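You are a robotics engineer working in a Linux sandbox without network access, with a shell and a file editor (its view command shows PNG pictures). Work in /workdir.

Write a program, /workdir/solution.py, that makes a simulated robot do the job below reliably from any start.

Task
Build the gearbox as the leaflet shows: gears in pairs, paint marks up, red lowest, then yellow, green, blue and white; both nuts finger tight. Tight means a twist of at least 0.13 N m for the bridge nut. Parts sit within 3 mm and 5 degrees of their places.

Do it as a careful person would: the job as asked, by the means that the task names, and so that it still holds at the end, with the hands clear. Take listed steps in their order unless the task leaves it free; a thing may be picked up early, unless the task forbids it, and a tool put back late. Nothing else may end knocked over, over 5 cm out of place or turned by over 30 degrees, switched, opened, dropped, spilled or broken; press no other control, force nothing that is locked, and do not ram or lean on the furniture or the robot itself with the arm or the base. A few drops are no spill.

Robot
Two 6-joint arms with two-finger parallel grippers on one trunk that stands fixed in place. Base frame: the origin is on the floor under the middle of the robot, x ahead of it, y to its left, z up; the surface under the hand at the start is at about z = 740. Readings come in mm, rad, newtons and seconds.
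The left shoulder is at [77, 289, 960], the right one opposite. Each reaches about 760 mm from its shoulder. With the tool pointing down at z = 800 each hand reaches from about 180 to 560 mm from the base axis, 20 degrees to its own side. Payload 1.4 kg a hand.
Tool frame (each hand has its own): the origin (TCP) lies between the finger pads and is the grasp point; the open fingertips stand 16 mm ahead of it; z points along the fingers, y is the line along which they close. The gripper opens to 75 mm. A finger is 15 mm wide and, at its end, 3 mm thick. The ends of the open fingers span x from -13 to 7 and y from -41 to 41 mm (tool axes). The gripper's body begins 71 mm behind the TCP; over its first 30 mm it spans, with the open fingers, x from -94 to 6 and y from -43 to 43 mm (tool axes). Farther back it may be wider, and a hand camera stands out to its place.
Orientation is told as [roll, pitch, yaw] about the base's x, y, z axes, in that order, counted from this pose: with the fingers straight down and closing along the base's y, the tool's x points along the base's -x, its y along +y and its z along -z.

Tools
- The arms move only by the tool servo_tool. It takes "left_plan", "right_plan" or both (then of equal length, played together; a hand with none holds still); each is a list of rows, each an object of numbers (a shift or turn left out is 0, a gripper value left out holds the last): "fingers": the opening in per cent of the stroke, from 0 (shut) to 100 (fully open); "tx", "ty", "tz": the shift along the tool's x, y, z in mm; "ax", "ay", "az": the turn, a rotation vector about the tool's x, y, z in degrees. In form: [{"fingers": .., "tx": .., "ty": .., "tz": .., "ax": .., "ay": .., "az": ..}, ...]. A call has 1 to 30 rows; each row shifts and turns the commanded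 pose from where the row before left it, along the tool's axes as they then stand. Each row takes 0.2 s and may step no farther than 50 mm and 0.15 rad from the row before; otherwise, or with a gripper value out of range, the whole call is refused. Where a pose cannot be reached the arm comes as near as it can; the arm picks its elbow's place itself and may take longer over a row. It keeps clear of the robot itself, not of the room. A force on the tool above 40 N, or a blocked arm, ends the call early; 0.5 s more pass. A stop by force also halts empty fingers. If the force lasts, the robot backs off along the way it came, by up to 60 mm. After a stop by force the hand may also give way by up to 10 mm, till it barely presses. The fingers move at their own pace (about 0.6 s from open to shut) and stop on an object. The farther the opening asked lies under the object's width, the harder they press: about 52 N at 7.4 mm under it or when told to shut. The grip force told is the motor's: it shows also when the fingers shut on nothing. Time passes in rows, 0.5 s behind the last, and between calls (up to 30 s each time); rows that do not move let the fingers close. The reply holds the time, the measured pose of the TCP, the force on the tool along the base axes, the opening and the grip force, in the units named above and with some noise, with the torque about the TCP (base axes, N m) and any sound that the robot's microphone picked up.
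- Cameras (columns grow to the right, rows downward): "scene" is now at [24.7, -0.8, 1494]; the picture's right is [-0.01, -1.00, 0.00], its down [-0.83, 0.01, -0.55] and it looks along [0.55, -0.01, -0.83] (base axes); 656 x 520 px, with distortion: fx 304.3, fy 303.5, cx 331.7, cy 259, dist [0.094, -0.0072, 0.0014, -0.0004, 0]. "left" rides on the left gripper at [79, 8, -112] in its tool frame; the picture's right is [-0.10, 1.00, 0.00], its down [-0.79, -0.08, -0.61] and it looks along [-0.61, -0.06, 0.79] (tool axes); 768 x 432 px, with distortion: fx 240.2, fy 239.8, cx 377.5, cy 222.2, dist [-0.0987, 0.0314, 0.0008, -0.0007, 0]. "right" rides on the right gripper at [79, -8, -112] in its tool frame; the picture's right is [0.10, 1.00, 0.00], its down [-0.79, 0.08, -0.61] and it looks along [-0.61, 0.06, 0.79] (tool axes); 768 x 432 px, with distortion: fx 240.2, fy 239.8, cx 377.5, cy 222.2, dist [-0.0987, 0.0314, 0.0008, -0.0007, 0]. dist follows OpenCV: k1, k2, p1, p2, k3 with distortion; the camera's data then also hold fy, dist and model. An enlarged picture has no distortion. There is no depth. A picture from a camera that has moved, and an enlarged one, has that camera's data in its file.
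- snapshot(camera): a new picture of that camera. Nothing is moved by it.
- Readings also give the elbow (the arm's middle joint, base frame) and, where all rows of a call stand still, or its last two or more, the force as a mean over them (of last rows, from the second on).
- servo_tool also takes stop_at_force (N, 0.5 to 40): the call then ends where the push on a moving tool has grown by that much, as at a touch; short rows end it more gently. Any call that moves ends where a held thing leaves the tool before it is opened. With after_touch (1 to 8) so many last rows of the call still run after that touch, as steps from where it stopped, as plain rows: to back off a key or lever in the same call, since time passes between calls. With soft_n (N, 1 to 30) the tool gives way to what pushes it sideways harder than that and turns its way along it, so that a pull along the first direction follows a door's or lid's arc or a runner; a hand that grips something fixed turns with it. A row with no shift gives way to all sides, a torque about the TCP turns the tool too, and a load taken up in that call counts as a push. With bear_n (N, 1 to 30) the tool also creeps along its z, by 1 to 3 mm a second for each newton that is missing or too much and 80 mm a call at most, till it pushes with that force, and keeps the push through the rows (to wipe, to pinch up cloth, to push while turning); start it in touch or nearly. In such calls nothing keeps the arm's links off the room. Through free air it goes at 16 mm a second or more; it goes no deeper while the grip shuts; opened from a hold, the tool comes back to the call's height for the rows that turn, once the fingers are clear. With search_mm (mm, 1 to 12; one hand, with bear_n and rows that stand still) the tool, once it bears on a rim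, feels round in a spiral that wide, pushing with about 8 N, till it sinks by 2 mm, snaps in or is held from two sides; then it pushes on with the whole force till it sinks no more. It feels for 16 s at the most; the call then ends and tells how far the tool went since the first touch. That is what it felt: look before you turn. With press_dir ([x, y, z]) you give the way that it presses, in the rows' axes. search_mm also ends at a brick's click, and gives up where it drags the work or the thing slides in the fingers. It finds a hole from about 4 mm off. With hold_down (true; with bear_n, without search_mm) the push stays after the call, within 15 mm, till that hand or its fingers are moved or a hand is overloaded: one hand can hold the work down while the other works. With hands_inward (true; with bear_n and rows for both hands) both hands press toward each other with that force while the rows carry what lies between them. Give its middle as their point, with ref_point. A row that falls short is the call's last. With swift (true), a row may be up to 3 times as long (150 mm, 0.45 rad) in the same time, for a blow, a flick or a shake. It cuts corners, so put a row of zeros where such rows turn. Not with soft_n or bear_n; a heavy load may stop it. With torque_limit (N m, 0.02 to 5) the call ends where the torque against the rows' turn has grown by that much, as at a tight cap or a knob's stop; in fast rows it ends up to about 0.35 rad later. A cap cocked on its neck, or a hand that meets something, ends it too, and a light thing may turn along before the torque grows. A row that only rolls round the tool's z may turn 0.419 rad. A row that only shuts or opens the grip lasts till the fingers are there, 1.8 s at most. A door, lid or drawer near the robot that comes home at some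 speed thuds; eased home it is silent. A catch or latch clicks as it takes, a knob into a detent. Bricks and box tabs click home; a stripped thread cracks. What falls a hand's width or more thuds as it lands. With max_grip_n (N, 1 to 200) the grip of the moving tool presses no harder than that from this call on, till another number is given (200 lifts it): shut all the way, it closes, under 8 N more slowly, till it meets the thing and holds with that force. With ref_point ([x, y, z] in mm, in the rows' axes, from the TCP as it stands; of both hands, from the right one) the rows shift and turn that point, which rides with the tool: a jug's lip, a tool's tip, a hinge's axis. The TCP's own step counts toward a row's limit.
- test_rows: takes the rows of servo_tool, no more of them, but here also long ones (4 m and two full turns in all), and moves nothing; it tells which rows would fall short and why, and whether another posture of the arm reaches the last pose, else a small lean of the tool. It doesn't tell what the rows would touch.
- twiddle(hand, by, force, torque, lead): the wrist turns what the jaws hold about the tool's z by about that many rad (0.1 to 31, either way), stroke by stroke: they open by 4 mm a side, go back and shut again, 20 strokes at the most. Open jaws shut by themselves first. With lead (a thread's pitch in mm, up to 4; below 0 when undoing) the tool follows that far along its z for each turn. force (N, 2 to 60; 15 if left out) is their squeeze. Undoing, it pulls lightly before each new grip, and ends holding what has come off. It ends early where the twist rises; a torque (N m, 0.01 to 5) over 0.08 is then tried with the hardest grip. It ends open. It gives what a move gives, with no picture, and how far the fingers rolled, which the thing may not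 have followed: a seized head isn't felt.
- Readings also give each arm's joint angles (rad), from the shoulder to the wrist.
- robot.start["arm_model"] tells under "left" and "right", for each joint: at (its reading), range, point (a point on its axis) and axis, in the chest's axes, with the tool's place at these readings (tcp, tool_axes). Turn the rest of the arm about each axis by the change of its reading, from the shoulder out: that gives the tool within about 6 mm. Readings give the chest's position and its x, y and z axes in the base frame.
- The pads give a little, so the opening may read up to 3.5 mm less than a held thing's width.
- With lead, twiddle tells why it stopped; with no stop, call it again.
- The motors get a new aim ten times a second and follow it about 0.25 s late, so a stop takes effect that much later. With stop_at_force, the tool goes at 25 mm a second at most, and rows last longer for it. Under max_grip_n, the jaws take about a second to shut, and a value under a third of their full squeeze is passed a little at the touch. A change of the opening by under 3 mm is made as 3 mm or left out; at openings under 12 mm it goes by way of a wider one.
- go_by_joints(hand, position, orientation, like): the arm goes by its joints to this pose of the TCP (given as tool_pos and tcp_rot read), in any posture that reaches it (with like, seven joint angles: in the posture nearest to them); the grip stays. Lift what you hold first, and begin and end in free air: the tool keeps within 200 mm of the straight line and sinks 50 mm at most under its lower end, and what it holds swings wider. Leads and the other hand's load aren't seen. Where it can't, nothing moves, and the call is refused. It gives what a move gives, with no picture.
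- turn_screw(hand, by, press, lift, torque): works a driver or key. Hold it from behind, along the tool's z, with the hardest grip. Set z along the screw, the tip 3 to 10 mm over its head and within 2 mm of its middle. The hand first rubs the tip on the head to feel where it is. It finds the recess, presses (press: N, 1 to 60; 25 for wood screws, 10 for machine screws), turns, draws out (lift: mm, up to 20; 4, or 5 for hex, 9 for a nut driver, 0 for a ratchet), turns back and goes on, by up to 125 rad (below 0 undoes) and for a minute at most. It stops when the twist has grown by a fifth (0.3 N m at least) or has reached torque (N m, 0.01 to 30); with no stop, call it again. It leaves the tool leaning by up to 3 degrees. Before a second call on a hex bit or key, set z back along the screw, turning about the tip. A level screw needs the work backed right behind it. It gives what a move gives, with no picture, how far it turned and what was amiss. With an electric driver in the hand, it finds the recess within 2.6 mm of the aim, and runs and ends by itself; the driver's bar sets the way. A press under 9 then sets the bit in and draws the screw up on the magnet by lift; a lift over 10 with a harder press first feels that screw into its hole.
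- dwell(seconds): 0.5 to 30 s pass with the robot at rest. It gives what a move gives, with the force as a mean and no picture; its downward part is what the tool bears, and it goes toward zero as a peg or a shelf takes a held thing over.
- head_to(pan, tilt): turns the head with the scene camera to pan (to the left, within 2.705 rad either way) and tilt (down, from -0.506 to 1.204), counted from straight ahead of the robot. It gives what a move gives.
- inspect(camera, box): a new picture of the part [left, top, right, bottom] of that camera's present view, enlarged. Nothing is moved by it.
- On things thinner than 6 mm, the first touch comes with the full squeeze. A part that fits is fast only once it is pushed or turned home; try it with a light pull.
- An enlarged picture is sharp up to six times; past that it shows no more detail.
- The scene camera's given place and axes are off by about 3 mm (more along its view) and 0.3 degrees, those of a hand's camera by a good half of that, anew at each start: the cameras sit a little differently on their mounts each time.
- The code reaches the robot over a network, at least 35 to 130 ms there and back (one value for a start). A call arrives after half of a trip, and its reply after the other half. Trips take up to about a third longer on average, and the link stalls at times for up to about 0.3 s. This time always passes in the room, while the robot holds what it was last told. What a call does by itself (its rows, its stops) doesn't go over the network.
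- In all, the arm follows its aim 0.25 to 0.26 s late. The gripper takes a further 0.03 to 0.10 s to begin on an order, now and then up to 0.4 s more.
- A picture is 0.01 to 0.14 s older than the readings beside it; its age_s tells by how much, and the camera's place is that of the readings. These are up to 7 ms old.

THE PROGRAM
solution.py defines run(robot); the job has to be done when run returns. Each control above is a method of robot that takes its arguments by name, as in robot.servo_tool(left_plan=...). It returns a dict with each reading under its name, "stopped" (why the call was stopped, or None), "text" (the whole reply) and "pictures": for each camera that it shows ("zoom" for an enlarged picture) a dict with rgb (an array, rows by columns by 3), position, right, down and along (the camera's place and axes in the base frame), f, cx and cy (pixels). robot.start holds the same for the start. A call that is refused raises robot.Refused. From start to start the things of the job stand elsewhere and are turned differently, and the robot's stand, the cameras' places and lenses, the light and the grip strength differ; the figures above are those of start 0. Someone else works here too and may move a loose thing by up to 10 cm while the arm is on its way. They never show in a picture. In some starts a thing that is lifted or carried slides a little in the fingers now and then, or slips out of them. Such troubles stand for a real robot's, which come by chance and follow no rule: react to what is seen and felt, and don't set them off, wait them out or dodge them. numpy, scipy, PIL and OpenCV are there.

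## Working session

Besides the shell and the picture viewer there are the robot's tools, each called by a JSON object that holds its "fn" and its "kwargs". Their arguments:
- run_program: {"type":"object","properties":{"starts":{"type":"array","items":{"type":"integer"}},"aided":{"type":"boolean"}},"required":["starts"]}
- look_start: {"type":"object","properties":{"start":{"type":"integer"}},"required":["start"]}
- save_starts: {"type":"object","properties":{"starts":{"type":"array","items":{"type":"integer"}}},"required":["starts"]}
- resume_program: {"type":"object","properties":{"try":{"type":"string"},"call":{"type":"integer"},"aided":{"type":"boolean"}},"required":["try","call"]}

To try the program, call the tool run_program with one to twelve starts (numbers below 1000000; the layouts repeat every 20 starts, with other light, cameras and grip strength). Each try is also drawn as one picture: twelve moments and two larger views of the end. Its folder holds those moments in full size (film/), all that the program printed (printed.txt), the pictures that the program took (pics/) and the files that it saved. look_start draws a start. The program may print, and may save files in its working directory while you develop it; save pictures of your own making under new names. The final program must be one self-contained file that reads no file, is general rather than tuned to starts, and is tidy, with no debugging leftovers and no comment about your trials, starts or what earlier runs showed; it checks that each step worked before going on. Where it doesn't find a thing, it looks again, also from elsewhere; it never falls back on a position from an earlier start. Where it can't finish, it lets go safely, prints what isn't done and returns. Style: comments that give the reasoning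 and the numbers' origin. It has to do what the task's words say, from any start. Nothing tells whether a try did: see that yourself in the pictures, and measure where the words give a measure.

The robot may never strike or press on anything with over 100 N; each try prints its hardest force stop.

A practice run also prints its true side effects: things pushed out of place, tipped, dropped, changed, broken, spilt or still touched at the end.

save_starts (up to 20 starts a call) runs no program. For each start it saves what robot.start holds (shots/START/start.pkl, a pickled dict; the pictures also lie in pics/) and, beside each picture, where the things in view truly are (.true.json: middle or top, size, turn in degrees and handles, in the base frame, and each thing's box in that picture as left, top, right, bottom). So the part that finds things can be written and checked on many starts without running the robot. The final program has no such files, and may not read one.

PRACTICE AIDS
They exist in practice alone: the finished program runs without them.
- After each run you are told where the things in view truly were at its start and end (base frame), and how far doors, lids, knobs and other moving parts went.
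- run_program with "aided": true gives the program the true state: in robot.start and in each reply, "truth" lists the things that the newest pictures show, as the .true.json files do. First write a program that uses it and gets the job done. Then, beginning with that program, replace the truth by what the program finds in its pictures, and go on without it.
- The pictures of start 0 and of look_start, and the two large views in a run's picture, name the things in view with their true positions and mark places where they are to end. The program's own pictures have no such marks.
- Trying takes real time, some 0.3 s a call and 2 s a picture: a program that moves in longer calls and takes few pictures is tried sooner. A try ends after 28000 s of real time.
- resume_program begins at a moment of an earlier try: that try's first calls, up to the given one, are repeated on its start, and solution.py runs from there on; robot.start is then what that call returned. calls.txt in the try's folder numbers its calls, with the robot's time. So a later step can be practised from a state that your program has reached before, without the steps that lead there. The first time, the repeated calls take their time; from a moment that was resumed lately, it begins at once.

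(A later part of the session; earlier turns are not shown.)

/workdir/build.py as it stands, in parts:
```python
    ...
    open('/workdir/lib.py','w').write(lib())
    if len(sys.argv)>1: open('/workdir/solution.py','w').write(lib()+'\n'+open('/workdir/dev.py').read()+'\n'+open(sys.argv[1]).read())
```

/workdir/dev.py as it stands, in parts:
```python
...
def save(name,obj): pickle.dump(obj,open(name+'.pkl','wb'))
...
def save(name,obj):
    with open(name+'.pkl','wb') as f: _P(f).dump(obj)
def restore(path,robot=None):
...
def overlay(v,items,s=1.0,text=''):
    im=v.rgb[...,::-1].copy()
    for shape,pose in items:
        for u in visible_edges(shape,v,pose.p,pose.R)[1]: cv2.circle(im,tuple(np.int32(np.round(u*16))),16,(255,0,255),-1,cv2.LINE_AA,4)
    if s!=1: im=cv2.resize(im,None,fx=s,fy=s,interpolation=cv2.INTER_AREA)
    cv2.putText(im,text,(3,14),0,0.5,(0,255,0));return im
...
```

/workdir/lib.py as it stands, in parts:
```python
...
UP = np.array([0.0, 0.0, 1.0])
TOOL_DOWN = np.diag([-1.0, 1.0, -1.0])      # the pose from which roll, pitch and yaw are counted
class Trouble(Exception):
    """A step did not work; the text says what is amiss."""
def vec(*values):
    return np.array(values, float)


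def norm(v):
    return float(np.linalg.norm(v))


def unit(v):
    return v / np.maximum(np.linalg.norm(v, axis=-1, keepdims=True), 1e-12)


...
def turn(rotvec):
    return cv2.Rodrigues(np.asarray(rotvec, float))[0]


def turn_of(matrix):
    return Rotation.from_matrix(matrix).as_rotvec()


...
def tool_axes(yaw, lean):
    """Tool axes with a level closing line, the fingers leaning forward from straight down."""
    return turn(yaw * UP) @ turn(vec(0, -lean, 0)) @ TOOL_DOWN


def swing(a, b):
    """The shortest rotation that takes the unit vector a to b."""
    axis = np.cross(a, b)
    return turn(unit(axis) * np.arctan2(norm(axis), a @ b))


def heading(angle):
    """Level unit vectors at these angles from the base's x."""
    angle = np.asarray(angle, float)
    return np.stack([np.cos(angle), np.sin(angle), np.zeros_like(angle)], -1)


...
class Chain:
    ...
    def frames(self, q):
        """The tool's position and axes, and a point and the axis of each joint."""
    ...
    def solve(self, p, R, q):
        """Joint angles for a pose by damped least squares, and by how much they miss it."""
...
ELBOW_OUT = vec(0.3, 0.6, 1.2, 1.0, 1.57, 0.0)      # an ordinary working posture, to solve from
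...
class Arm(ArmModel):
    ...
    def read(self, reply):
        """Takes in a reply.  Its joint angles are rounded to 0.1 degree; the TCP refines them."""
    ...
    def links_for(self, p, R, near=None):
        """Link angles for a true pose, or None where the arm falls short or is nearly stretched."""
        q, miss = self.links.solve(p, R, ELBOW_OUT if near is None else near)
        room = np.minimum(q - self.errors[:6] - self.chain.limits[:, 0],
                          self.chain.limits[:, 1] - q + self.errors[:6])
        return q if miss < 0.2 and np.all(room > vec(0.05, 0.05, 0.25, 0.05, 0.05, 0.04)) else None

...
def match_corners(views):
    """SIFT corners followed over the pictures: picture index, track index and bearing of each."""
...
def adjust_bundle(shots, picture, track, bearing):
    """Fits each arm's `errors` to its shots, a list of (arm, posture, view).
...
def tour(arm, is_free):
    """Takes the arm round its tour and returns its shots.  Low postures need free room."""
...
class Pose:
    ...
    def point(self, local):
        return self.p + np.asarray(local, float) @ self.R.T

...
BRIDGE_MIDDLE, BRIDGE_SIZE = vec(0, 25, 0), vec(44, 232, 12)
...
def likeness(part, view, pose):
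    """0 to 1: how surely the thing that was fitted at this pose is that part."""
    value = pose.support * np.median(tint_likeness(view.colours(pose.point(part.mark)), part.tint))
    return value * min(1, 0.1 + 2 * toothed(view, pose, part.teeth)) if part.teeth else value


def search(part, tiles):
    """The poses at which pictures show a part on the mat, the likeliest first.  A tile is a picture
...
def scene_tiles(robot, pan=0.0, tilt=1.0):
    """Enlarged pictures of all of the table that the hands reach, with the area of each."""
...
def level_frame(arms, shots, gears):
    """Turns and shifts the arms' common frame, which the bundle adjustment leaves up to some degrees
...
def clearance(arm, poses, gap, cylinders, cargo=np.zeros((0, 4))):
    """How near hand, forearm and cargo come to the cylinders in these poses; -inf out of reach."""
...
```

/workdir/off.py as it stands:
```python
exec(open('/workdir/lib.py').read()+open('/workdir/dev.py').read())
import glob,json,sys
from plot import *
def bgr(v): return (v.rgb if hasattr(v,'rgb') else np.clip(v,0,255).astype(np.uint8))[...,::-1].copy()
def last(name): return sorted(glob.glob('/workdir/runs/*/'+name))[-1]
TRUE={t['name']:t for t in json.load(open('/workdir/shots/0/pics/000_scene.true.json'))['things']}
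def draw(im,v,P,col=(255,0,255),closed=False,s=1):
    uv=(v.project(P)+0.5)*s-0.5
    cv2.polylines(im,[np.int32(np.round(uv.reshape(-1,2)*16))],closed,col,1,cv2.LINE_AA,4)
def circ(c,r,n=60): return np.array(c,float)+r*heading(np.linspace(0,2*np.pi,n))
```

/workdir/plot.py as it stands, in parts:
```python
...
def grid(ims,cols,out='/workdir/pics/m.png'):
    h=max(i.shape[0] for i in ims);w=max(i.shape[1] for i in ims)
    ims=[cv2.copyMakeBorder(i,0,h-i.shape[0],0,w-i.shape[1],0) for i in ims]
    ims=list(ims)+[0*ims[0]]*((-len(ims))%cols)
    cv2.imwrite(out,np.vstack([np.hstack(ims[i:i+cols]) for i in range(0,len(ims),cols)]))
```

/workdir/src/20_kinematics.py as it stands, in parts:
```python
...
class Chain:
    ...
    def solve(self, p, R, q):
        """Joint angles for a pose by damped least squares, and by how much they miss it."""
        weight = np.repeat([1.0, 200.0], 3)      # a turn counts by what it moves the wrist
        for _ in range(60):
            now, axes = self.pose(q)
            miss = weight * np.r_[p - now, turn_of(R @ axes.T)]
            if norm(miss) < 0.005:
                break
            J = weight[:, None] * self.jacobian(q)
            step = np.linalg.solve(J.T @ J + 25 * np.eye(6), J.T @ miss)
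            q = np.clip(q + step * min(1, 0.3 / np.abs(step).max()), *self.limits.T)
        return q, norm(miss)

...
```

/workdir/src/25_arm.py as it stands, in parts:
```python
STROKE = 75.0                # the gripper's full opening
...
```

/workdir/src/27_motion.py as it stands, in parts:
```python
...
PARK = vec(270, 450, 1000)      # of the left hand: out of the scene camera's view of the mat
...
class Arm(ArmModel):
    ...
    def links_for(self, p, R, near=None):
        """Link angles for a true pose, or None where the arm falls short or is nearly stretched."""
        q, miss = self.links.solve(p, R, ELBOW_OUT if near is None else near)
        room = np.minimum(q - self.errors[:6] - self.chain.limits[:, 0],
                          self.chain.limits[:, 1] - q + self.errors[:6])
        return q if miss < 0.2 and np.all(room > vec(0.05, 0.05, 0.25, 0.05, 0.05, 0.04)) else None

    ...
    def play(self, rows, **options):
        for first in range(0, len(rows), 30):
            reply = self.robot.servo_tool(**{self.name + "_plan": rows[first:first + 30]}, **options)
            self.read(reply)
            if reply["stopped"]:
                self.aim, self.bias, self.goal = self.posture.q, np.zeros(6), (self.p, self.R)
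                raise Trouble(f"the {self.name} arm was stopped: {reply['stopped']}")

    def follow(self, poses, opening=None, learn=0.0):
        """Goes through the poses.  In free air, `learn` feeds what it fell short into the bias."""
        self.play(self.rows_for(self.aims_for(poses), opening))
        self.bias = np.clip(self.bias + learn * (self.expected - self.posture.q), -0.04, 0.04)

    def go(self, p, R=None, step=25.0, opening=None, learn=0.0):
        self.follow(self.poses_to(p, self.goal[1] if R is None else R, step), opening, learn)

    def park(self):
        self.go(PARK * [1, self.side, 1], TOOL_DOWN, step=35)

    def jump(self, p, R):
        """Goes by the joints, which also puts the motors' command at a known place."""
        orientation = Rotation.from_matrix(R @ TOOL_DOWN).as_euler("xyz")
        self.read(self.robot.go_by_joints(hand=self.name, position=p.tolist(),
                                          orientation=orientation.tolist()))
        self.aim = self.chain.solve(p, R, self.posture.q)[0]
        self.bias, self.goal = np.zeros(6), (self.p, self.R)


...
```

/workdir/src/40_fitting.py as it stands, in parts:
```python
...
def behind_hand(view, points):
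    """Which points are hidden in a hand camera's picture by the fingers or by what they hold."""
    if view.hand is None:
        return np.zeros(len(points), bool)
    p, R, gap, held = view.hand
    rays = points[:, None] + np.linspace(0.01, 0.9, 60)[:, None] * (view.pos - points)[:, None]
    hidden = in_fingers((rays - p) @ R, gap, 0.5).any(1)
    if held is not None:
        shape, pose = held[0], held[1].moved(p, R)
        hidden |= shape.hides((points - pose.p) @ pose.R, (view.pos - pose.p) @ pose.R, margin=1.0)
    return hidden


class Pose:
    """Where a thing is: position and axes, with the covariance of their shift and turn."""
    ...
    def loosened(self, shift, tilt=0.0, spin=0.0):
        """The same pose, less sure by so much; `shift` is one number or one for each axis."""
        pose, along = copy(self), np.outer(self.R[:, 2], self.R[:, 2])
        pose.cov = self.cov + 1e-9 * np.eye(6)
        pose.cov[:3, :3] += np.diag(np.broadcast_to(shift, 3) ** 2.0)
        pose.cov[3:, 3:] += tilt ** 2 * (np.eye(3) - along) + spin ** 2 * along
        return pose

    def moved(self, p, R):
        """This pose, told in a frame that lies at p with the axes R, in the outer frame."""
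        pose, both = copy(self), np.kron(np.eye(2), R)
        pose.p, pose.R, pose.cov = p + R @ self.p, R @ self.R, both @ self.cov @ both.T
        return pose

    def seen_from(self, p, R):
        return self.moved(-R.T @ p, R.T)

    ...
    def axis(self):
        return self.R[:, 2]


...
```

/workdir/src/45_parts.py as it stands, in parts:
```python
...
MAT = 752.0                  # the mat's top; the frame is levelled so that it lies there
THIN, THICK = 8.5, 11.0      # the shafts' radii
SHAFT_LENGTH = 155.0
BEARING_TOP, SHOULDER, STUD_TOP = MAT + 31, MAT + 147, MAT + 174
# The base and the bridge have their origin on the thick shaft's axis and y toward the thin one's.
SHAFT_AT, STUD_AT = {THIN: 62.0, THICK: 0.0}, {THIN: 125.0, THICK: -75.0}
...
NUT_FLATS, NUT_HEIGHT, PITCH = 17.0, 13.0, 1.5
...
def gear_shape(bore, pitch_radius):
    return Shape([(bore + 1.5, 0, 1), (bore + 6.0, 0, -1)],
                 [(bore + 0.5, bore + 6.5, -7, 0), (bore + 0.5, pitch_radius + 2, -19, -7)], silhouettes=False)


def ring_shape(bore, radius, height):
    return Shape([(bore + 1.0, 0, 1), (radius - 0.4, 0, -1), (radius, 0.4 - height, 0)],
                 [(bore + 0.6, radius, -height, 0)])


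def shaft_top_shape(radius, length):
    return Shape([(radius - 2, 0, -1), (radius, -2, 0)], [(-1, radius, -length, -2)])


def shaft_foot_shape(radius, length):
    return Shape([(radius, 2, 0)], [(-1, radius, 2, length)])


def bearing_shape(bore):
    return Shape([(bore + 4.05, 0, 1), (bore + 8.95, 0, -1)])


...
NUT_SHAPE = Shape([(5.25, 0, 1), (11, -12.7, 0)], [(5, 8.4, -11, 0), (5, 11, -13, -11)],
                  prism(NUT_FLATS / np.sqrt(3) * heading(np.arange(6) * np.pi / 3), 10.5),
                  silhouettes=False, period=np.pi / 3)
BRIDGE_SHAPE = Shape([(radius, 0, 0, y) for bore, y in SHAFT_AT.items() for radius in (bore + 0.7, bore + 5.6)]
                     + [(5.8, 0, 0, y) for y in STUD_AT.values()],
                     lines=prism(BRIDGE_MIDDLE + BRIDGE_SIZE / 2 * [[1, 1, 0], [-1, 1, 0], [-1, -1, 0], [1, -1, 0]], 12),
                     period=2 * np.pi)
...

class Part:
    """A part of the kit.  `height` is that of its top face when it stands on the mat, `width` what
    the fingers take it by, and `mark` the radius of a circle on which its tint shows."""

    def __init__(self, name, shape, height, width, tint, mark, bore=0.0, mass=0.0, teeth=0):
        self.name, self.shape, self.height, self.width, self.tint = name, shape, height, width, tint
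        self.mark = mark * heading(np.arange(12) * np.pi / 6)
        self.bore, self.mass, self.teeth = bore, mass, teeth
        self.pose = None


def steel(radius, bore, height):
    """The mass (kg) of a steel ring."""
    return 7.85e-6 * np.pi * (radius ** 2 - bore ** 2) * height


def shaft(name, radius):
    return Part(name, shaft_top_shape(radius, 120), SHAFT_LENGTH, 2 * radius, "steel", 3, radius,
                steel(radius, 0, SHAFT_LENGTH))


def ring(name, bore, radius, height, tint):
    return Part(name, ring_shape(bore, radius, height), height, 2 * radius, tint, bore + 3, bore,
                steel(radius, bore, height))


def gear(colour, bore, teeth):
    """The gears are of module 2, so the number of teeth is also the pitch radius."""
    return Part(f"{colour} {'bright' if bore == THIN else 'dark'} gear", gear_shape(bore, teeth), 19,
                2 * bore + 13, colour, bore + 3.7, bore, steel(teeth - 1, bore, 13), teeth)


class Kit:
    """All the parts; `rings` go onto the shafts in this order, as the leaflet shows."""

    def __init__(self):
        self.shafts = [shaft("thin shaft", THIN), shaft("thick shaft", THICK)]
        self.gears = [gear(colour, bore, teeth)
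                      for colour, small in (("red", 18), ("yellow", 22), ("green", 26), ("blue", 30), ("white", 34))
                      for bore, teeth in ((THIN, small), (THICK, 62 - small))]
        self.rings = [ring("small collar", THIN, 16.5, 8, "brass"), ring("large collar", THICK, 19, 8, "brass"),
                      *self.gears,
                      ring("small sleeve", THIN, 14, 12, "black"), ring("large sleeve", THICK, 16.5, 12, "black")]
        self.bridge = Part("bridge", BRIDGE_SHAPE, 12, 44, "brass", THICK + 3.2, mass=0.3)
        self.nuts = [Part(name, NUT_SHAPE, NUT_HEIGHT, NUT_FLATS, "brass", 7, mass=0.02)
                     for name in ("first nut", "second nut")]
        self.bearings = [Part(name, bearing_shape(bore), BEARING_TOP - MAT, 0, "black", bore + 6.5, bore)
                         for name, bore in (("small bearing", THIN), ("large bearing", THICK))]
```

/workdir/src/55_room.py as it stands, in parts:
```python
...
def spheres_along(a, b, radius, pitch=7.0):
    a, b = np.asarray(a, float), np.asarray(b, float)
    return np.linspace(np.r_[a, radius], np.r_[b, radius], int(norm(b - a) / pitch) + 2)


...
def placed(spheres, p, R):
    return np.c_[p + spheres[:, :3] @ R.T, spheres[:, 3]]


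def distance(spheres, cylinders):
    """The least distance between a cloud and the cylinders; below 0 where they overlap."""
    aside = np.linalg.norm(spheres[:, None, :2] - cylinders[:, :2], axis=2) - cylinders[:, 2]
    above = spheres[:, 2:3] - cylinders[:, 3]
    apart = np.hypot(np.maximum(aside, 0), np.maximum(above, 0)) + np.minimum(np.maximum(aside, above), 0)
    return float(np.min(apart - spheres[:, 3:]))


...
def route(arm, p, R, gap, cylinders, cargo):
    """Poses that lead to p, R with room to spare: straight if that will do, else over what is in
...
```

View /workdir/pics/m.png

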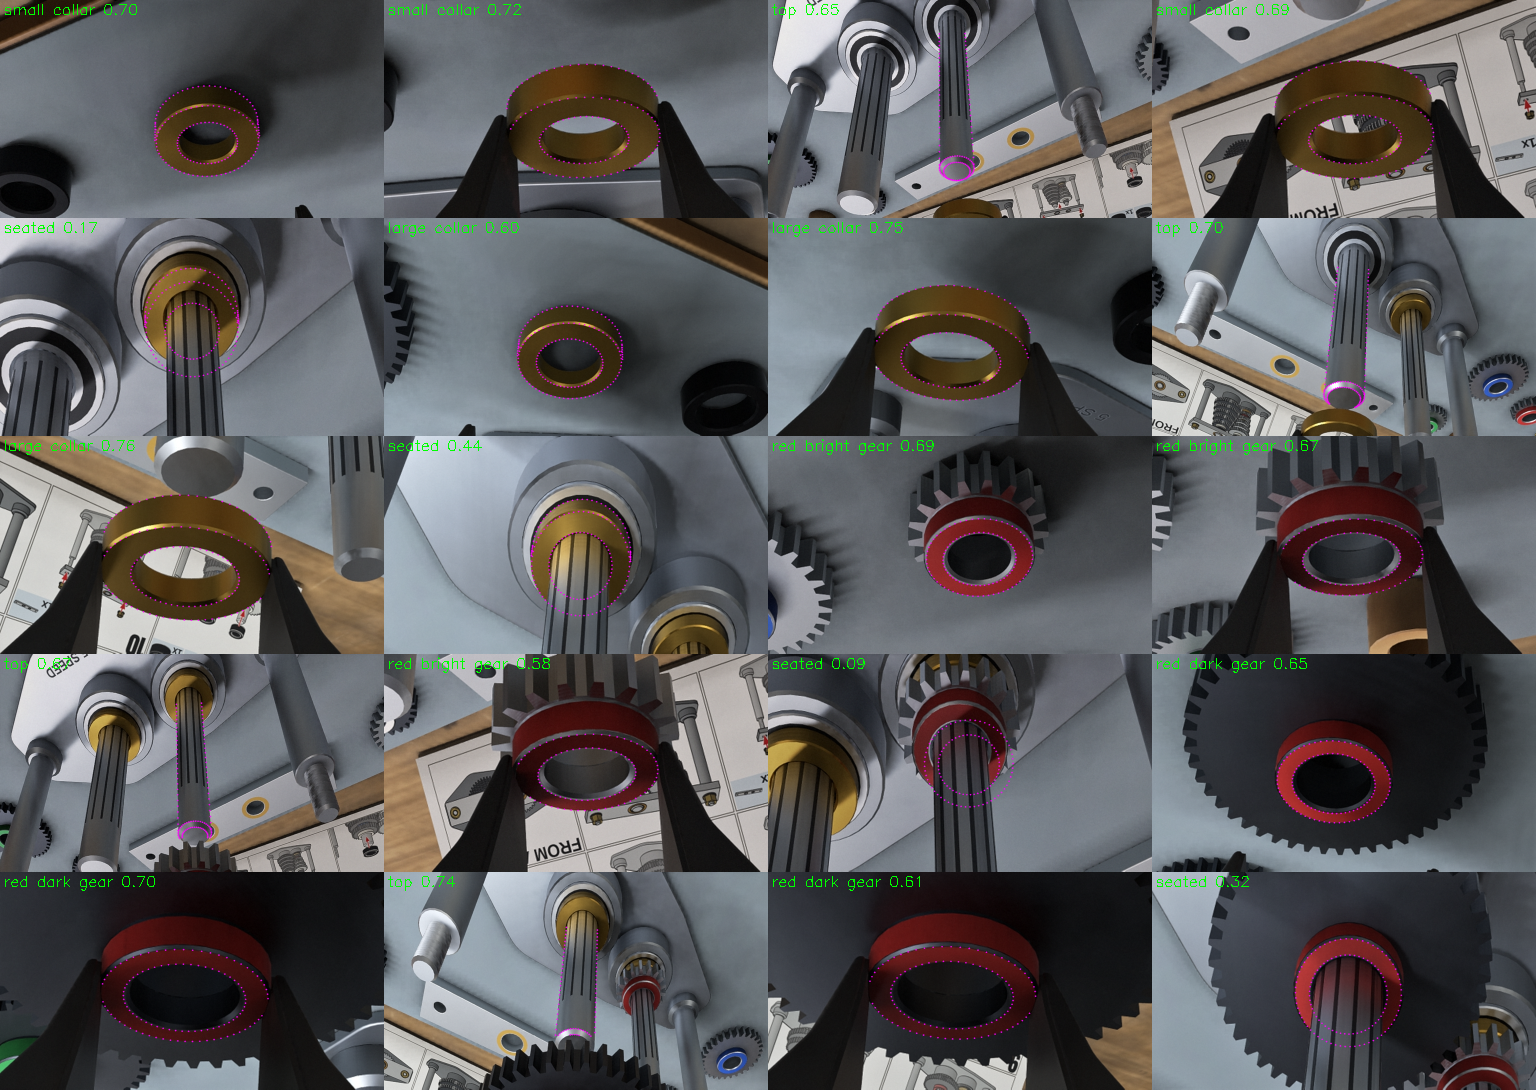

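View /workdir/runs/017_start1/film.png

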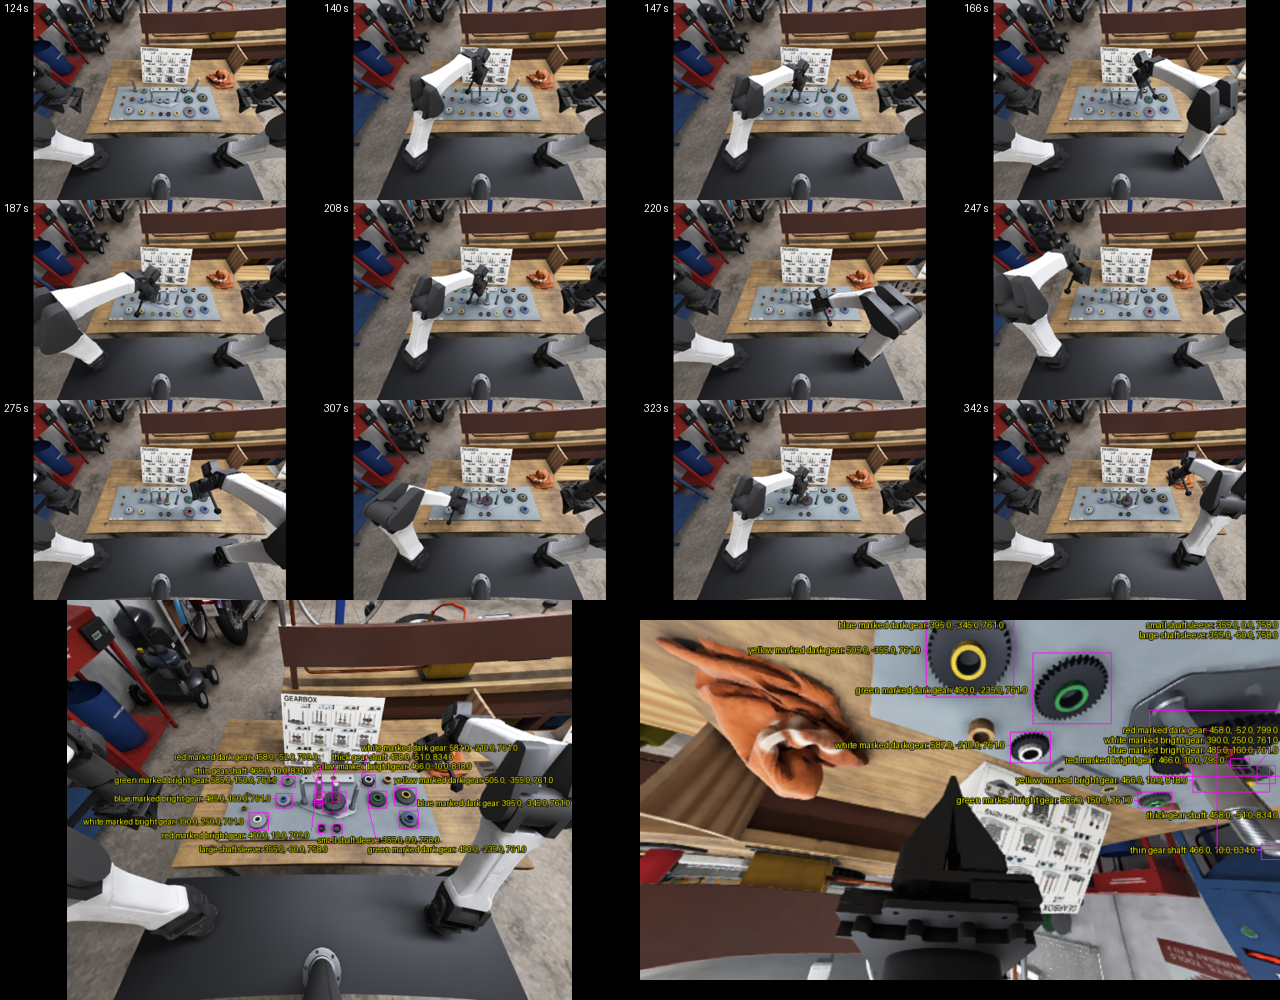

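```bash
cd /workdir; cat > t30.py <<'E'
exec(open('off.py').read())
for run in ('013_start1',):
  arms,P=restore('runs/%s/state.pkl'%run);P=dict(P)
  b0,b1=P['small bearing'].p,P['large bearing'].p
  cyl=np.array([[*b0[:2],36,890],[*b1[:2],46,830],[*b1[:2],34,890],[*b0[:2],14,912],[*b1[:2],17,912],[b0[0],b0[1]+63,9,926],[b1[0],b1[1]-75,9,926],[598,228,16,772],[598,-292,16,772],[400,0,2000,751]])
  mid=P['bridge'].point(BRIDGE_MIDDLE)
  for a in arms:
    for roll in (0,0.1,0.2,0.3):
      out=[]
      for lean in np.radians([0,10,20,25,30,35,40,45,50,55,60]):
        R=tool_axes(-a.side*np.pi/2,lean);R2=turn(vec(0,-roll,0))@R
        g=mid-10.5*UP-R2@vec(7,0,16)
        g2=vec(b1[0],b1[1]+25,900.5)-R@vec(7,0,16)
        out.append('%4.0f/%4.0f'%(clearance(a,[(g+h*UP,R2) for h in (0,20,40)],56,cyl[:-1]),clearance(a,[(g2+h*UP,R) for h in (0,20,40)],56,cyl[:-1])))
      print(a.name,roll,' '.join(out))
  for a,s in zip(arms,cyl[5:7]):
    for lean in (0,5,10,15,20,25):
        print(a.name,lean,''.join('#' if a.links_for(vec(s[0],s[1],945),tool_axes(np.radians(y),np.radians(lean))) is not None else '.' for y in range(-180,180,5)))
  a=arms[0];s=cyl[6]
  for lean in (30,35,40,45,50,55):
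        print(a.name,lean,''.join('#' if a.links_for(vec(s[0],s[1],945),tool_axes(np.radians(y),np.radians(lean))) is not None else '.' for y in range(-180,180,5)))
E
python t30.py
```

```text
left 0 -inf/-inf -inf/-inf -inf/-inf -inf/-inf -inf/-inf -inf/  11 -inf/  11 -inf/  11 -inf/  11 -inf/  11 -inf/  11
left 0.1 -inf/-inf -inf/-inf -inf/-inf -inf/-inf -inf/-inf -inf/  11 -inf/  11 -inf/  11 -inf/  11 -inf/  11   23/  11
left 0.2 -inf/-inf -inf/-inf -inf/-inf -inf/-inf -inf/-inf -inf/  11 -inf/  11   12/  11   14/  11   16/  11   15/  11
left 0.3 -inf/-inf -inf/-inf -inf/-inf -inf/-inf -inf/-inf    2/  11    2/  11    1/  11    0/  11    2/  11    5/  11
right 0 -inf/-inf -inf/-inf -inf/-inf -inf/  11 -inf/  11 -inf/  11 -inf/  11 -inf/  11 -inf/  11 -inf/  11 -inf/  11
right 0.1 -inf/-inf -inf/-inf -inf/-inf -inf/  11 -inf/  11 -inf/  11 -inf/  11 -inf/  11   17/  11   18/  11   18/  11
right 0.2 -inf/-inf -inf/-inf -inf/-inf -inf/  11 -inf/  11   10/  11    9/  11    8/  11    8/  11    8/  11    9/  11
right 0.3 -inf/-inf -inf/-inf    5/-inf    5/  11    4/  11    1/  11   -0/  11    0/  11   -1/  11   -0/  11   -1/  11
left 0 ........................................................................
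left 5 ........................................................................
left 10 ........................................................................
left 15 ...................########################.............................
left 20 .................############################...........................
left 25 ................##############################..........................
right 0 ................####..........................................##........
right 5 ........................................................................
right 10 ...........................############################.................
right 15 .........................################################...............
right 20 .........................################################...............
right 25 ........................#################################...............
left 30 ........................................................................
left 35 ........................................................................
left 40 ......................###########.......................................
left 45 ...................#################....................................
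left 50 ..................###################...................................
left 55 .................#####################..................................
```

```bash
cd /workdir; cat > t31.py <<'E'
exec(open('off.py').read())
arms,P=restore('runs/013_start1/state.pkl');P=dict(P)
def spare(a,p,R):
    # how far the pose could move outward before the arm is stretched
    out=unit((p-vec(57,a.side*300,0))*[1,1,0]);lo,hi=-80,120
    for i in range(9):
        m=(lo+hi)/2;q,e=a.links.solve(p+m*out,R,ELBOW_OUT)
        if e<0.3: lo=m
        else: hi=m
    return lo
a=arms[1]
q=ELBOW_OUT.copy()
for q3 in (0.1,.24,.4,.5,.6,.7,.8,.9,1.):
    q[2]=q3;pts=a.chain.frames(q)[2];print(q3,'%.1f'%norm(pts[3]-pts[1]),end='; ')
print()
mid=P['bridge'].point(BRIDGE_MIDDLE);print(mid,[x.errors[:6]*57.3 for x in arms])
for a in arms:
  for dy in (0,30,60,100,150):
    for yaw in (90,80,70,60):
      R=[tool_axes(-a.side*np.radians(yaw),np.radians(l)) for l in (20,30,40,50)]
      print(a.name[0],dy,yaw,['%.0f'%spare(a,mid+vec(0,a.side*dy,-10.5+15)-r@vec(7,0,16),r) for r in R],end=' | ')
    print()
for a in arms:
  print(a.name,'place',['%.0f'%spare(a,vec(482,-27,935)-r@vec(7,0,16),r) for r in [tool_axes(-a.side*np.pi/2,np.radians(l)) for l in (20,30,40,50)]])
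E
python t31.py
```

```text
0.1 515.0; 0.24 516.3; 0.4 514.6; 0.5 511.9; 0.6 507.9; 0.7 502.7; 0.8 496.2; 0.9 488.5; 1.0 479.5; 
[609.59 -26.2  764.01] [array([ 0.43,  0.11, -0.38, -2.64,  1.85, -1.99]), array([ 0.29,  0.14, -0.2 , -2.69,  0.43,  3.53])]
l 0 90 ['-80', '-68', '-48', '-30'] | l 0 80 ['-80', '-55', '-27', '-2'] | l 0 70 ['-78', '-44', '-10', '20'] | l 0 60 ['-74', '-35', '3', '37'] | 
l 30 90 ['-76', '-56', '-39', '-22'] | l 30 80 ['-70', '-43', '-17', '7'] | l 30 70 ['-65', '-31', '0', '30'] | l 30 60 ['-60', '-22', '15', '49'] | 
l 60 90 ['-64', '-46', '-31', '-17'] | l 60 80 ['-58', '-32', '-9', '13'] | l 60 70 ['-52', '-20', '10', '38'] | l 60 60 ['-48', '-10', '25', '58'] | 
l 100 90 ['-50', '-35', '-23', '-12'] | l 100 80 ['-44', '-21', '0', '20'] | l 100 70 ['-38', '-8', '20', '47'] | l 100 60 ['-33', '2', '37', '68'] | 
l 150 90 ['-36', '-25', '-17', '-11'] | l 150 80 ['-29', '-10', '7', '23'] | l 150 70 ['-23', '4', '29', '52'] | l 150 60 ['-18', '15', '47', '76'] | 
r 0 90 ['-66', '-48', '-32', '-17'] | r 0 80 ['-60', '-34', '-10', '13'] | r 0 70 ['-55', '-23', '8', '37'] | r 0 60 ['-50', '-13', '23', '56'] | 
r 30 90 ['-55', '-39', '-25', '-13'] | r 30 80 ['-49', '-25', '-3', '18'] | r 30 70 ['-43', '-12', '17', '44'] | r 30 60 ['-39', '-2', '32', '65'] | 
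r 60 90 ['-46', '-32', '-20', '-10'] | r 60 80 ['-39', '-17', '3', '22'] | r 60 70 ['-33', '-4', '24', '49'] | r 60 60 ['-28', '7', '40', '71'] | 
r 100 90 ['-35', '-24', '-16', '-10'] | r 100 80 ['-28', '-9', '8', '24'] | r 100 70 ['-22', '4', '30', '53'] | r 100 60 ['-17', '16', '48', '77'] | 
r 150 90 ['-25', '-19', '-15', '-15'] | r 150 80 ['-18', '-3', '10', '20'] | r 150 70 ['-12', '11', '32', '52'] | r 150 60 ['-6', '24', '52', '79'] | 
left place ['-32', '-2', '28', '58']
right place ['-4', '24', '49', '75']
```

```bash
cd /workdir; python - <<'E'
s=open('src/45_parts.py').read()
s=s.replace("BEARING_TOP, SHOULDER, STUD_TOP = MAT + 31, MAT + 147, MAT + 174","BEARING_TOP, SHAFT_TOP, SHOULDER, STUD_TOP = MAT + 30, MAT + 160, MAT + 147, MAT + 174")
old=s[s.index('class Part:'):s.index('class Kit:')]
new='''class Part:
    """A part of the kit.  `height` is that of its top face when it stands on the mat; the fingers
    take it by `width`, down to `depth` under that face; its tint shows on a circle of radius
    `mark`; `blocks` are cylinders (y, radius, low z, high z) that hold it."""

    def __init__(self, name, shape, height, width, depth, tint, mark, blocks, bore=0.0, mass=0.0, teeth=0):
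        self.name, self.shape, self.height, self.width, self.depth = name, shape, height, width, depth
        self.tint, self.mark = tint, mark * heading(np.arange(12) * np.pi / 6)
        self.blocks, self.bore, self.mass, self.teeth = np.array(blocks, float), bore, mass, teeth
        self.pose = None


def steel(radius, bore, height):
    """The mass (kg) of a steel ring."""
    return 7.85e-6 * np.pi * (radius ** 2 - bore ** 2) * height


def shaft(name, radius):
    return Part(name, shaft_top_shape(radius, 120), SHAFT_LENGTH, 2 * radius, 30, "steel", 3,
                [(0, radius, -SHAFT_LENGTH, 0)], radius, steel(radius, 0, SHAFT_LENGTH))


def ring(name, bore, radius, height, tint):
    return Part(name, ring_shape(bore, radius, height), height, 2 * radius, height - 1, tint, bore + 3,
                [(0, radius, -height, 0)], bore, steel(radius, bore, height))


def gear(colour, bore, teeth):
    """The gears are of module 2, so the number of teeth is also the pitch radius.  They are taken
    by the hub, which stands 7 mm high."""
    return Part(f"{colour} {'bright' if bore == THIN else 'dark'} gear", gear_shape(bore, teeth), 19,
                2 * bore + 13, 7, colour, bore + 3.7, [(0, teeth + 2, -19, -7), (0, bore + 6.5, -7, 0)],
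                bore, steel(teeth - 1, bore, 12), teeth)


'''
s=s.replace(old,new)
old=s[s.index('        self.bridge = Part('):]
new='''        self.bridge = Part("bridge", BRIDGE_SHAPE, 12, 44, 11, "brass", THICK + 3.2,
                           [(y, 24, -12, 0) for y in np.linspace(-72, 122, 11)], mass=0.3)
        self.nuts = [Part(name, NUT_SHAPE, NUT_HEIGHT, NUT_FLATS, 10, "brass", 7, [(0, 11, -13, 0)], mass=0.02)
                     for name in ("first nut", "second nut")]
        self.bearings = [Part(name, bearing_shape(bore), BEARING_TOP - MAT, 0, 0, "black", bore + 6.5,
                              [(0, bore + 18.5, -30, 0)], bore)
                         for name, bore in (("small bearing", THIN), ("large bearing", THICK))]
        self.parts = [*self.shafts, *self.rings, self.bridge, *self.nuts, *self.bearings]
'''
s=s.replace(old,new)
open('src/45_parts.py','w').write(s)

s=open('src/27_motion.py').read()
s=s.replace("vec(0.05, 0.05, 0.25, 0.05, 0.05, 0.04)","vec(0.05, 0.05, 0.7, 0.05, 0.05, 0.04)")
s=s.replace('''    def park(self):
        self.go(PARK * [1, self.side, 1], TOOL_DOWN, step=35)
''','''    def park(self):
        self.go(PARK * [1, self.side, 1], TOOL_DOWN, step=35)

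    def set_fingers(self, opening):
        self.play([{"fingers": 100 * min(opening / STROKE, 1.0)}])

    def bearing_of(self, point):
        """The yaw at which the tool faces away from the shoulder at this point."""
        x, y, _ = point - self.links.points[0]
        return np.arctan2(y, x)
''')
open('src/27_motion.py','w').write(s)
s=open('src/20_kinematics.py').read()
s=s.replace("for _ in range(60):","for _ in range(30):")
open('src/20_kinematics.py','w').write(s)

s=open('src/55_room.py').read()
s=s.replace('''def distance(spheres''','''def points_of(part):
    """Points on a part's sides and underside, in its own frame, as spheres of no size."""
    cloud = []
    for y, radius, low, high in part.blocks:
        circles = [(radius, z) for z in np.arange(low, high, 15)]
        for r, z in circles + [(r, low) for r in np.arange(0.1, radius - 4, 9)]:
            cloud.append(vec(0, y, z) + r * heading(np.arange(0, 2 * np.pi, 8 / r)))
    return np.pad(np.vstack(cloud), ((0, 0), (0, 1)))


def cylinders_of(blocks, pose):
    """Cylinders that hold these blocks; a block that lies or leans is covered by a row of them."""
    if abs(pose.axis[2]) > 0.99:
        return [(*pose.point((0, y, high))[:2], radius, max(pose.point([(0, y, low), (0, y, high)])[:, 2]))
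                for y, radius, low, high in blocks]
    return [(x, y, r, z + r) for at, radius, low, high in blocks
            for x, y, z, r in spheres_along(*pose.point([(0, at, low), (0, at, high)]), radius)]


def distance(spheres''')
open('src/55_room.py','w').write(s)
E
cat > src/60_bench.py <<'E'


# ------------------------------------------------------------------------------------------------
# The bench: the robot with what it knows of the things before it.
# ------------------------------------------------------------------------------------------------
# The base without its bearings, as blocks: the plate, and each post with its foot.
BASE_BLOCKS = [(y, radius, -30, -24) for y, radius in ((0, 58), (62, 45), (-40, 42), (95, 35))] + [
    (y, radius, -30, top) for y in STUD_AT.values()
    for radius, top in ((27, -24), (16, -8), (9, SHOULDER - BEARING_TOP), (5, STUD_TOP - BEARING_TOP))]
PARALLEL = np.zeros((0, 4))


class Bench:
    def __init__(self, robot):
        self.robot, self.kit = robot, Kit()
        self.arms = [Arm(robot, name) for name in ("left", "right")]
        self.cups = []

    def prepare(self):
        """Finds all the parts, and calibrates the arms."""
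        for arm in self.arms:
            arm.jump(PARK * [1, arm.side, 1], TOOL_DOWN)
        self.survey(self.kit.parts)
        self.cups = [(*shaft.pose.p[:2], 17, MAT + 21) for shaft in self.kit.shafts]
        shots = []
        for arm in self.arms:
            shots += tour(arm, lambda p: True)
            arm.park()
        adjust_bundle(shots, *match_corners([view for _, _, view in shots]))
        level_frame(self.arms, shots, self.kit.gears)

    def survey(self, parts):
        """Finds these parts on the mat.  The arms must be parked."""
        missing = list(parts)
        for pan, tilt in ((0.0, 1.0), (0.35, 0.85), (-0.35, 1.15)):
            tiles = scene_tiles(self.robot, pan, tilt)
            for part in list(missing):
                twins = [other.pose for other in self.kit.parts if other.shape is part.shape
                         and other not in missing]
                for pose in search(part, tiles):
                    if all(norm(pose.p - twin.p) > 15 for twin in twins):
                        part.pose = Pose(pose.p, pose.R).loosened((4, 4, 1), 0.01, 0.03)
                        missing.remove(part)
                        break
            if not missing:
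                return
        raise Trouble("not found: " + ", ".join(part.name for part in missing))

    def base(self):
        small, large = (bearing.pose.p for bearing in self.kit.bearings)
        x, y, _ = small - large
        return Pose(large, turn(np.arctan2(-x, y) * UP))

    def cylinders(self, *without):
        found = self.cups + cylinders_of(BASE_BLOCKS, self.base())
        for part in self.kit.parts:
            if part not in without:
                found = found + cylinders_of(part.blocks, part.pose)
        return np.array(found)

    def travel(self, arm, p, R, opening=None, learn=0.6):
        """Takes the hand, and what it holds, to a pose by a free way."""
        carried, cargo = [], PARALLEL
        if arm.held:
            carried, cargo = [arm.held.part], placed(points_of(arm.held.part), arm.held.pose.p, arm.held.pose.R)
        poses = route(arm, p, R, max(arm.gap, opening or 0), self.cylinders(*carried), cargo)
        arm.follow(poses, opening, learn)

    def park(self, arm):
        self.travel(arm, PARK * [1, arm.side, 1], TOOL_DOWN, learn=0.0)
E
cat > src/65_handling.py <<'E'


# ------------------------------------------------------------------------------------------------
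# Taking hold of a part and bringing it somewhere.
# ------------------------------------------------------------------------------------------------
FINGER_CORNER = vec(7, 0, 16)       # the fingertips' lowest point when the tool leans forward
LEANS = (0.15, 0.25, 0.35, 0.45, 0.55, 0.65, 0.8)
HOVER = 35.0                        # from this high over its grip the camera sees a part well
ROOMY = 12.0                        # clearance beyond which nothing is gained


class Held:
    """A part in the fingers: its pose in the tool's axes, and the shape to check that pose by."""

    def __init__(self, part, pose):
        self.part, self.pose = part, pose
        self.shape = shaft_foot_shape(part.bore, 100) if part.height == SHAFT_LENGTH else part.shape

    def tool_for(self, point, axis, R):
        """The tool pose, as near as may be to the axes R, that puts the part at a point and axis."""
        R = swing(R @ self.pose.axis, axis) @ R
        return point - R @ self.pose.p, R


def grip_pose(part, R, point=None):
    """Where the tool goes to take an upright part: the fingertips' corner as deep as the part
    allows, and 4 mm before its axis, so that the pads meet it over their whole height."""
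    point = part.pose.p if point is None else point
    return point - (part.depth - 0.3) * UP - R @ FINGER_CORNER + 4 * unit(R[:, 0] * [1, 1, 0]), R


def best_yaw(arm, yaws, poses_at, gap, cylinders):
    """The first of these yaws at which the poses leave ample room, else the roomiest."""
    best = (-np.inf, None)
    for yaw in yaws:
        best = max(best, (min(clearance(arm, poses_at(yaw), gap, cylinders), ROOMY), yaw), key=lambda b: b[0])
        if best[0] == ROOMY:
            break
    return best


def yaws_round(yaw):
    return yaw + np.array(sorted(np.arange(-5, 6) * 0.25, key=abs))


def column(pose, heights):
    return [(pose[0] + height * UP, pose[1]) for height in heights]


def plan(bench, part, target, heights):
    """An arm, and the tool's axes for taking a round part and for holding it at these heights over
    a target.  Both have the same lean, the least that reaches, so that the part stays upright."""
    options, others = [], bench.cylinders(part)
    for lean, arm in product(LEANS, sorted(bench.arms, key=lambda arm: -arm.side * (part.pose.p[1] - target[1] + 1e3 * (part.bore == THIN) * 0))):
        ends = []
        for point, above, gap in ((target, heights, part.width + 10), (part.pose.p, (HOVER, 15, 0), part.width + 16)):
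            ends.append(best_yaw(arm, yaws_round(arm.bearing_of(point)), lambda yaw: column(
                grip_pose(part, tool_axes(yaw, lean), point), above), gap, others))
            if ends[-1][0] < 0:
                break
        else:
            room = min(end[0] for end in ends)
            options.append((room - 10 * lean, arm, *(tool_axes(end[1], lean) for end in ends[::-1])))
            if room > 6:
                break
    if not options:
        raise Trouble(f"no hand has room and reach for the {part.name}")
    return max(options, key=lambda option: option[0])[1:]


def check_hold(arm, shift=1.0, tilt=0.02):
    """Measures how the part lies in the fingers, since it may have slid."""
    held, arm.held = arm.held, None          # it does not hide itself
    origin = Pose(vec(0, 0, -SHAFT_LENGTH * (held.shape is not held.part.shape)))
    for wider in (1, 4):
        prior = origin.moved(held.pose.p, held.pose.R).loosened(wider * shift, wider * tilt)
        pose = observe(arm, held.shape, prior.moved(arm.p, arm.R))[0].seen_from(arm.p, arm.R)
        if pose.support > 0.4:
            break
    arm.held = held
    if pose.support < 0.25:
        raise Trouble(f"the {held.part.name} does not lie in the fingers as it should")
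    note('held', held.part.name, pose.point(-origin.p) - held.pose.p, np.degrees(turn_of(pose.R @ held.pose.R.T)), 'gap', arm.gap)  # DEV
    held.pose = Pose(pose.point(-origin.p), pose.R)


def pick(bench, arm, part, R, lift):
    """Looks at a part from close by, takes it and lifts it."""
    bench.travel(arm, *column(grip_pose(part, R), [HOVER])[0], opening=part.width + 16)
    pose, view = observe(arm, part.shape, part.pose.loosened((4, 4, 1), 0.01))
    if likeness(part, view, pose) < 0.25:
        raise Trouble(f"the {part.name} is not where it was")
    part.pose = pose
    p, R = grip_pose(part, R)
    arm.go(p + 10 * UP, step=8, learn=0.6)
    arm.go(p, step=4)
    if arm.p[2] > p[2] + 1:
        arm.go(p - 0.5 * UP, learn=0.6)
    st(arm, 'at')  # DEV
    arm.set_fingers(0)
    if not part.width - 4 < arm.gap < part.width + 1.5:
        raise Trouble(f"the fingers did not get hold of the {part.name}")
    arm.held, arm.posture.load = Held(part, pose.seen_from(arm.p, arm.R)), part.mass
    arm.held.pose.p[1] = 0           # the pads centre it
    arm.go(p + lift * UP, step=8, learn=0.3)
    check_hold(arm)


def line_up(arm, point, axis, R, high, low):
    """Brings the held part onto an axis, some way over a point.  Each move lands about half a
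    millimetre off at random, so it tries till one lands well, a little lower each time, which
    keeps the joints' friction as it will be on the way down."""
    for height in np.linspace(high, low, 7):
        arm.go(*arm.held.tool_for(point + height * axis, axis, R), step=8, learn=0.6)
        off = norm(np.cross(arm.p + arm.R @ arm.held.pose.p - point, axis))
        if off < 0.7:
            break
    note('line_up %.1f at %.0f' % (off, height))  # DEV


def lower(arm, point, axis, R, step):
    """Takes the held part down to a point; returns by how much it stayed above it."""
    arm.go(*arm.held.tool_for(point, axis, R), step=step)
    st(arm, 'lower')  # DEV
    return (arm.p + arm.R @ arm.held.pose.p - point) @ axis


def release(arm):
    part, arm.held, arm.posture.load = arm.held.part, None, 0.0
    arm.set_fingers(part.width + 10)
    arm.go(*arm.goal)
E
cat > src/70_steps.py <<'E'


# ------------------------------------------------------------------------------------------------
# The leaflet's steps.
# ------------------------------------------------------------------------------------------------
def sight(arm, part, prior):
    """Measures a part again where it should be."""
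    pose, view = observe(arm, part.shape, prior)
    if pose.support < 0.25:
        raise Trouble(f"the {part.name} is not to be seen where it should be")
    part.pose = pose
    return pose


def set_shaft(bench, shaft):
    """Stands a shaft in its bearing."""
    bearing = next(bearing for bearing in bench.kit.bearings if bearing.bore == shaft.bore)
    over = lambda height: bearing.pose.p + (SHAFT_LENGTH + height) * UP
    arm, R_pick, R = plan(bench, shaft, over(0), (35, 0, -26))
    pick(bench, arm, shaft, R_pick, lift=45)
    for _ in range(3):
        bench.travel(arm, *arm.held.tool_for(over(35), UP, R))
        sight(arm, bearing, bearing.pose.loosened((4, 4, 0.3), 0.005))
        check_hold(arm)
        line_up(arm, over(0), UP, R, 12, 5)
        lower(arm, over(-8), UP, R, 3)
        if lower(arm, over(-26), UP, R, 4) < 12:
            break
        arm.go(*arm.held.tool_for(over(35), UP, R), step=8)
    else:
        raise Trouble(f"the {shaft.name} does not enter its bearing")
    release(arm)
    shaft.pose = Pose(over(SHAFT_TOP - SHAFT_LENGTH - BEARING_TOP))
    arm.go(arm.goal[0] + 50 * UP, step=10)
    sight(arm, shaft, shaft.pose.loosened((2, 2, 1), 0.02))
    bench.park(arm)


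def thread_ring(bench, ring):
    """Puts a collar, gear or sleeve onto its shaft."""
    kit = bench.kit
    shaft, bearing = (next(p for p in parts if p.bore == ring.bore) for parts in (kit.shafts, kit.bearings))
    stack = sum(r.height for r in kit.rings[:kit.rings.index(ring) + 1] if r.bore == ring.bore)
    seat = BEARING_TOP + stack - SHAFT_TOP
    # Heights of the ring's top over the shaft's: where the camera sees the shaft under the ring,
    # and where it is let go, since the gripper's body would come down on the shafts and posts.
    high, low = ring.height + 8 + 0.7 * ring.blocks[0, 1], max(seat + 1, -50)
    arm, R_pick, R = plan(bench, ring, shaft.pose.p, (high, 0, low))
    pick(bench, arm, ring, R_pick, lift=25)
    for _ in range(3):
        bench.travel(arm, *arm.held.tool_for(shaft.pose.p + high * UP, UP, R))
        top = sight(arm, shaft, shaft.pose.loosened((3, 3, 0.2), 0.02))
        check_hold(arm)
        line_up(arm, top.p, UP, R, ring.height + 11, ring.height + 4)
        if lower(arm, top.point((0, 0, max(low, ring.height - 20))), UP, R, 3) < 11:
            break
        arm.go(*arm.held.tool_for(top.p + high * UP, UP, R), step=8)
    else:
        raise Trouble(f"the {ring.name} does not go onto its shaft")
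    lower(arm, top.p + low * UP, UP, R, 8)
    release(arm)
    ring.pose = Pose(top.p + seat * UP)
    arm.go(arm.goal[0] + (ring.height + 12 - low) * UP, step=15)
    sight(arm, ring, ring.pose.loosened(1.5, 0.01))
    note('seated', ring.pose.p - top.p - seat * UP)  # DEV
    bench.park(arm)
E
python - <<'E'
s=open('/workdir/src/40_fitting.py').read()
s=s.replace("shape, pose = held[0], held[1].moved(p, R)","shape, pose = held.part.shape, held.pose.moved(p, R)")
open('/workdir/src/40_fitting.py','w').write(s)
s=open('/workdir/src/65_handling.py').read()
s=s.replace("sorted(bench.arms, key=lambda arm: -arm.side * (part.pose.p[1] - target[1] + 1e3 * (part.bore == THIN) * 0))","bench.arms")
open('/workdir/src/65_handling.py','w').write(s)
s=open('/workdir/dev.py').read()
s=s[:s.index('LOG=[]')]+'''
_N=[0]
def note(*a):
    with open('log.txt','a') as f: print(*a,file=f)
_observe=observe
def observe(arm,shape,prior,turns=((0,0,0),)):
    pose,view=_observe(arm,shape,prior,turns);_N[0]+=1
    os.makedirs('obs',exist_ok=True)
    cv2.imwrite('obs/%03d.jpg'%_N[0],overlay(view,[(shape,pose)],0.5,'%d %.2f'%(_N[0],pose.support)))
    note('  obs',_N[0],'%.2f'%pose.support,pose.p,'d',pose.p-prior.p,np.degrees(turn_of(pose.R)),'t %.0f'%arm.reply['clock'])
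    return pose,view
def st(a,t=''): note('  ',t,'err',a.p-a.goal[0],'rot',np.degrees(turn_of(a.R@a.goal[1].T)),'F',a.force,'gap',a.gap)
def checkpoint(bench,name):
    save(name,bench);bench.robot.dwell(seconds=0.5);note('checkpoint',name)
'''
open('/workdir/dev.py','w').write(s)
E
cat > showlog.py <<'E'
import sys,glob,cv2
from plot import grid
F=sorted(glob.glob(sys.argv[1]+'/obs/*.jpg'));print(len(F))
sel=[]
for a in sys.argv[2:]:
    if '-' in a: x,y=map(int,a.split('-'));sel+=range(x,y+1)
    else: sel.append(int(a))
grid([cv2.imread(F[i-1]) for i in sel if i<=len(F)],4)
E
cat > e12.py <<'E'
def run(robot):
    b=Bench(robot);b.prepare();checkpoint(b,'prepared')
    for step,parts in ((set_shaft,b.kit.shafts),(thread_ring,b.kit.rings)):
        for part in parts:
            for k in range(3):
                note('==',part.name,time.process_time())
                try: step(b,part);break
                except Trouble as t:
                    note('TROUBLE',t);print(part.name,t)
                    for a in b.arms:
                        if a.held and a.gap>5: return
                        a.held=None;a.posture.load=0;a.set_fingers(75);a.go(a.goal[0]+30*UP);b.park(a)
                    b.survey([part])
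    checkpoint(b,'stacked')
E
python build.py e12.py
```

```text
(no output)
```

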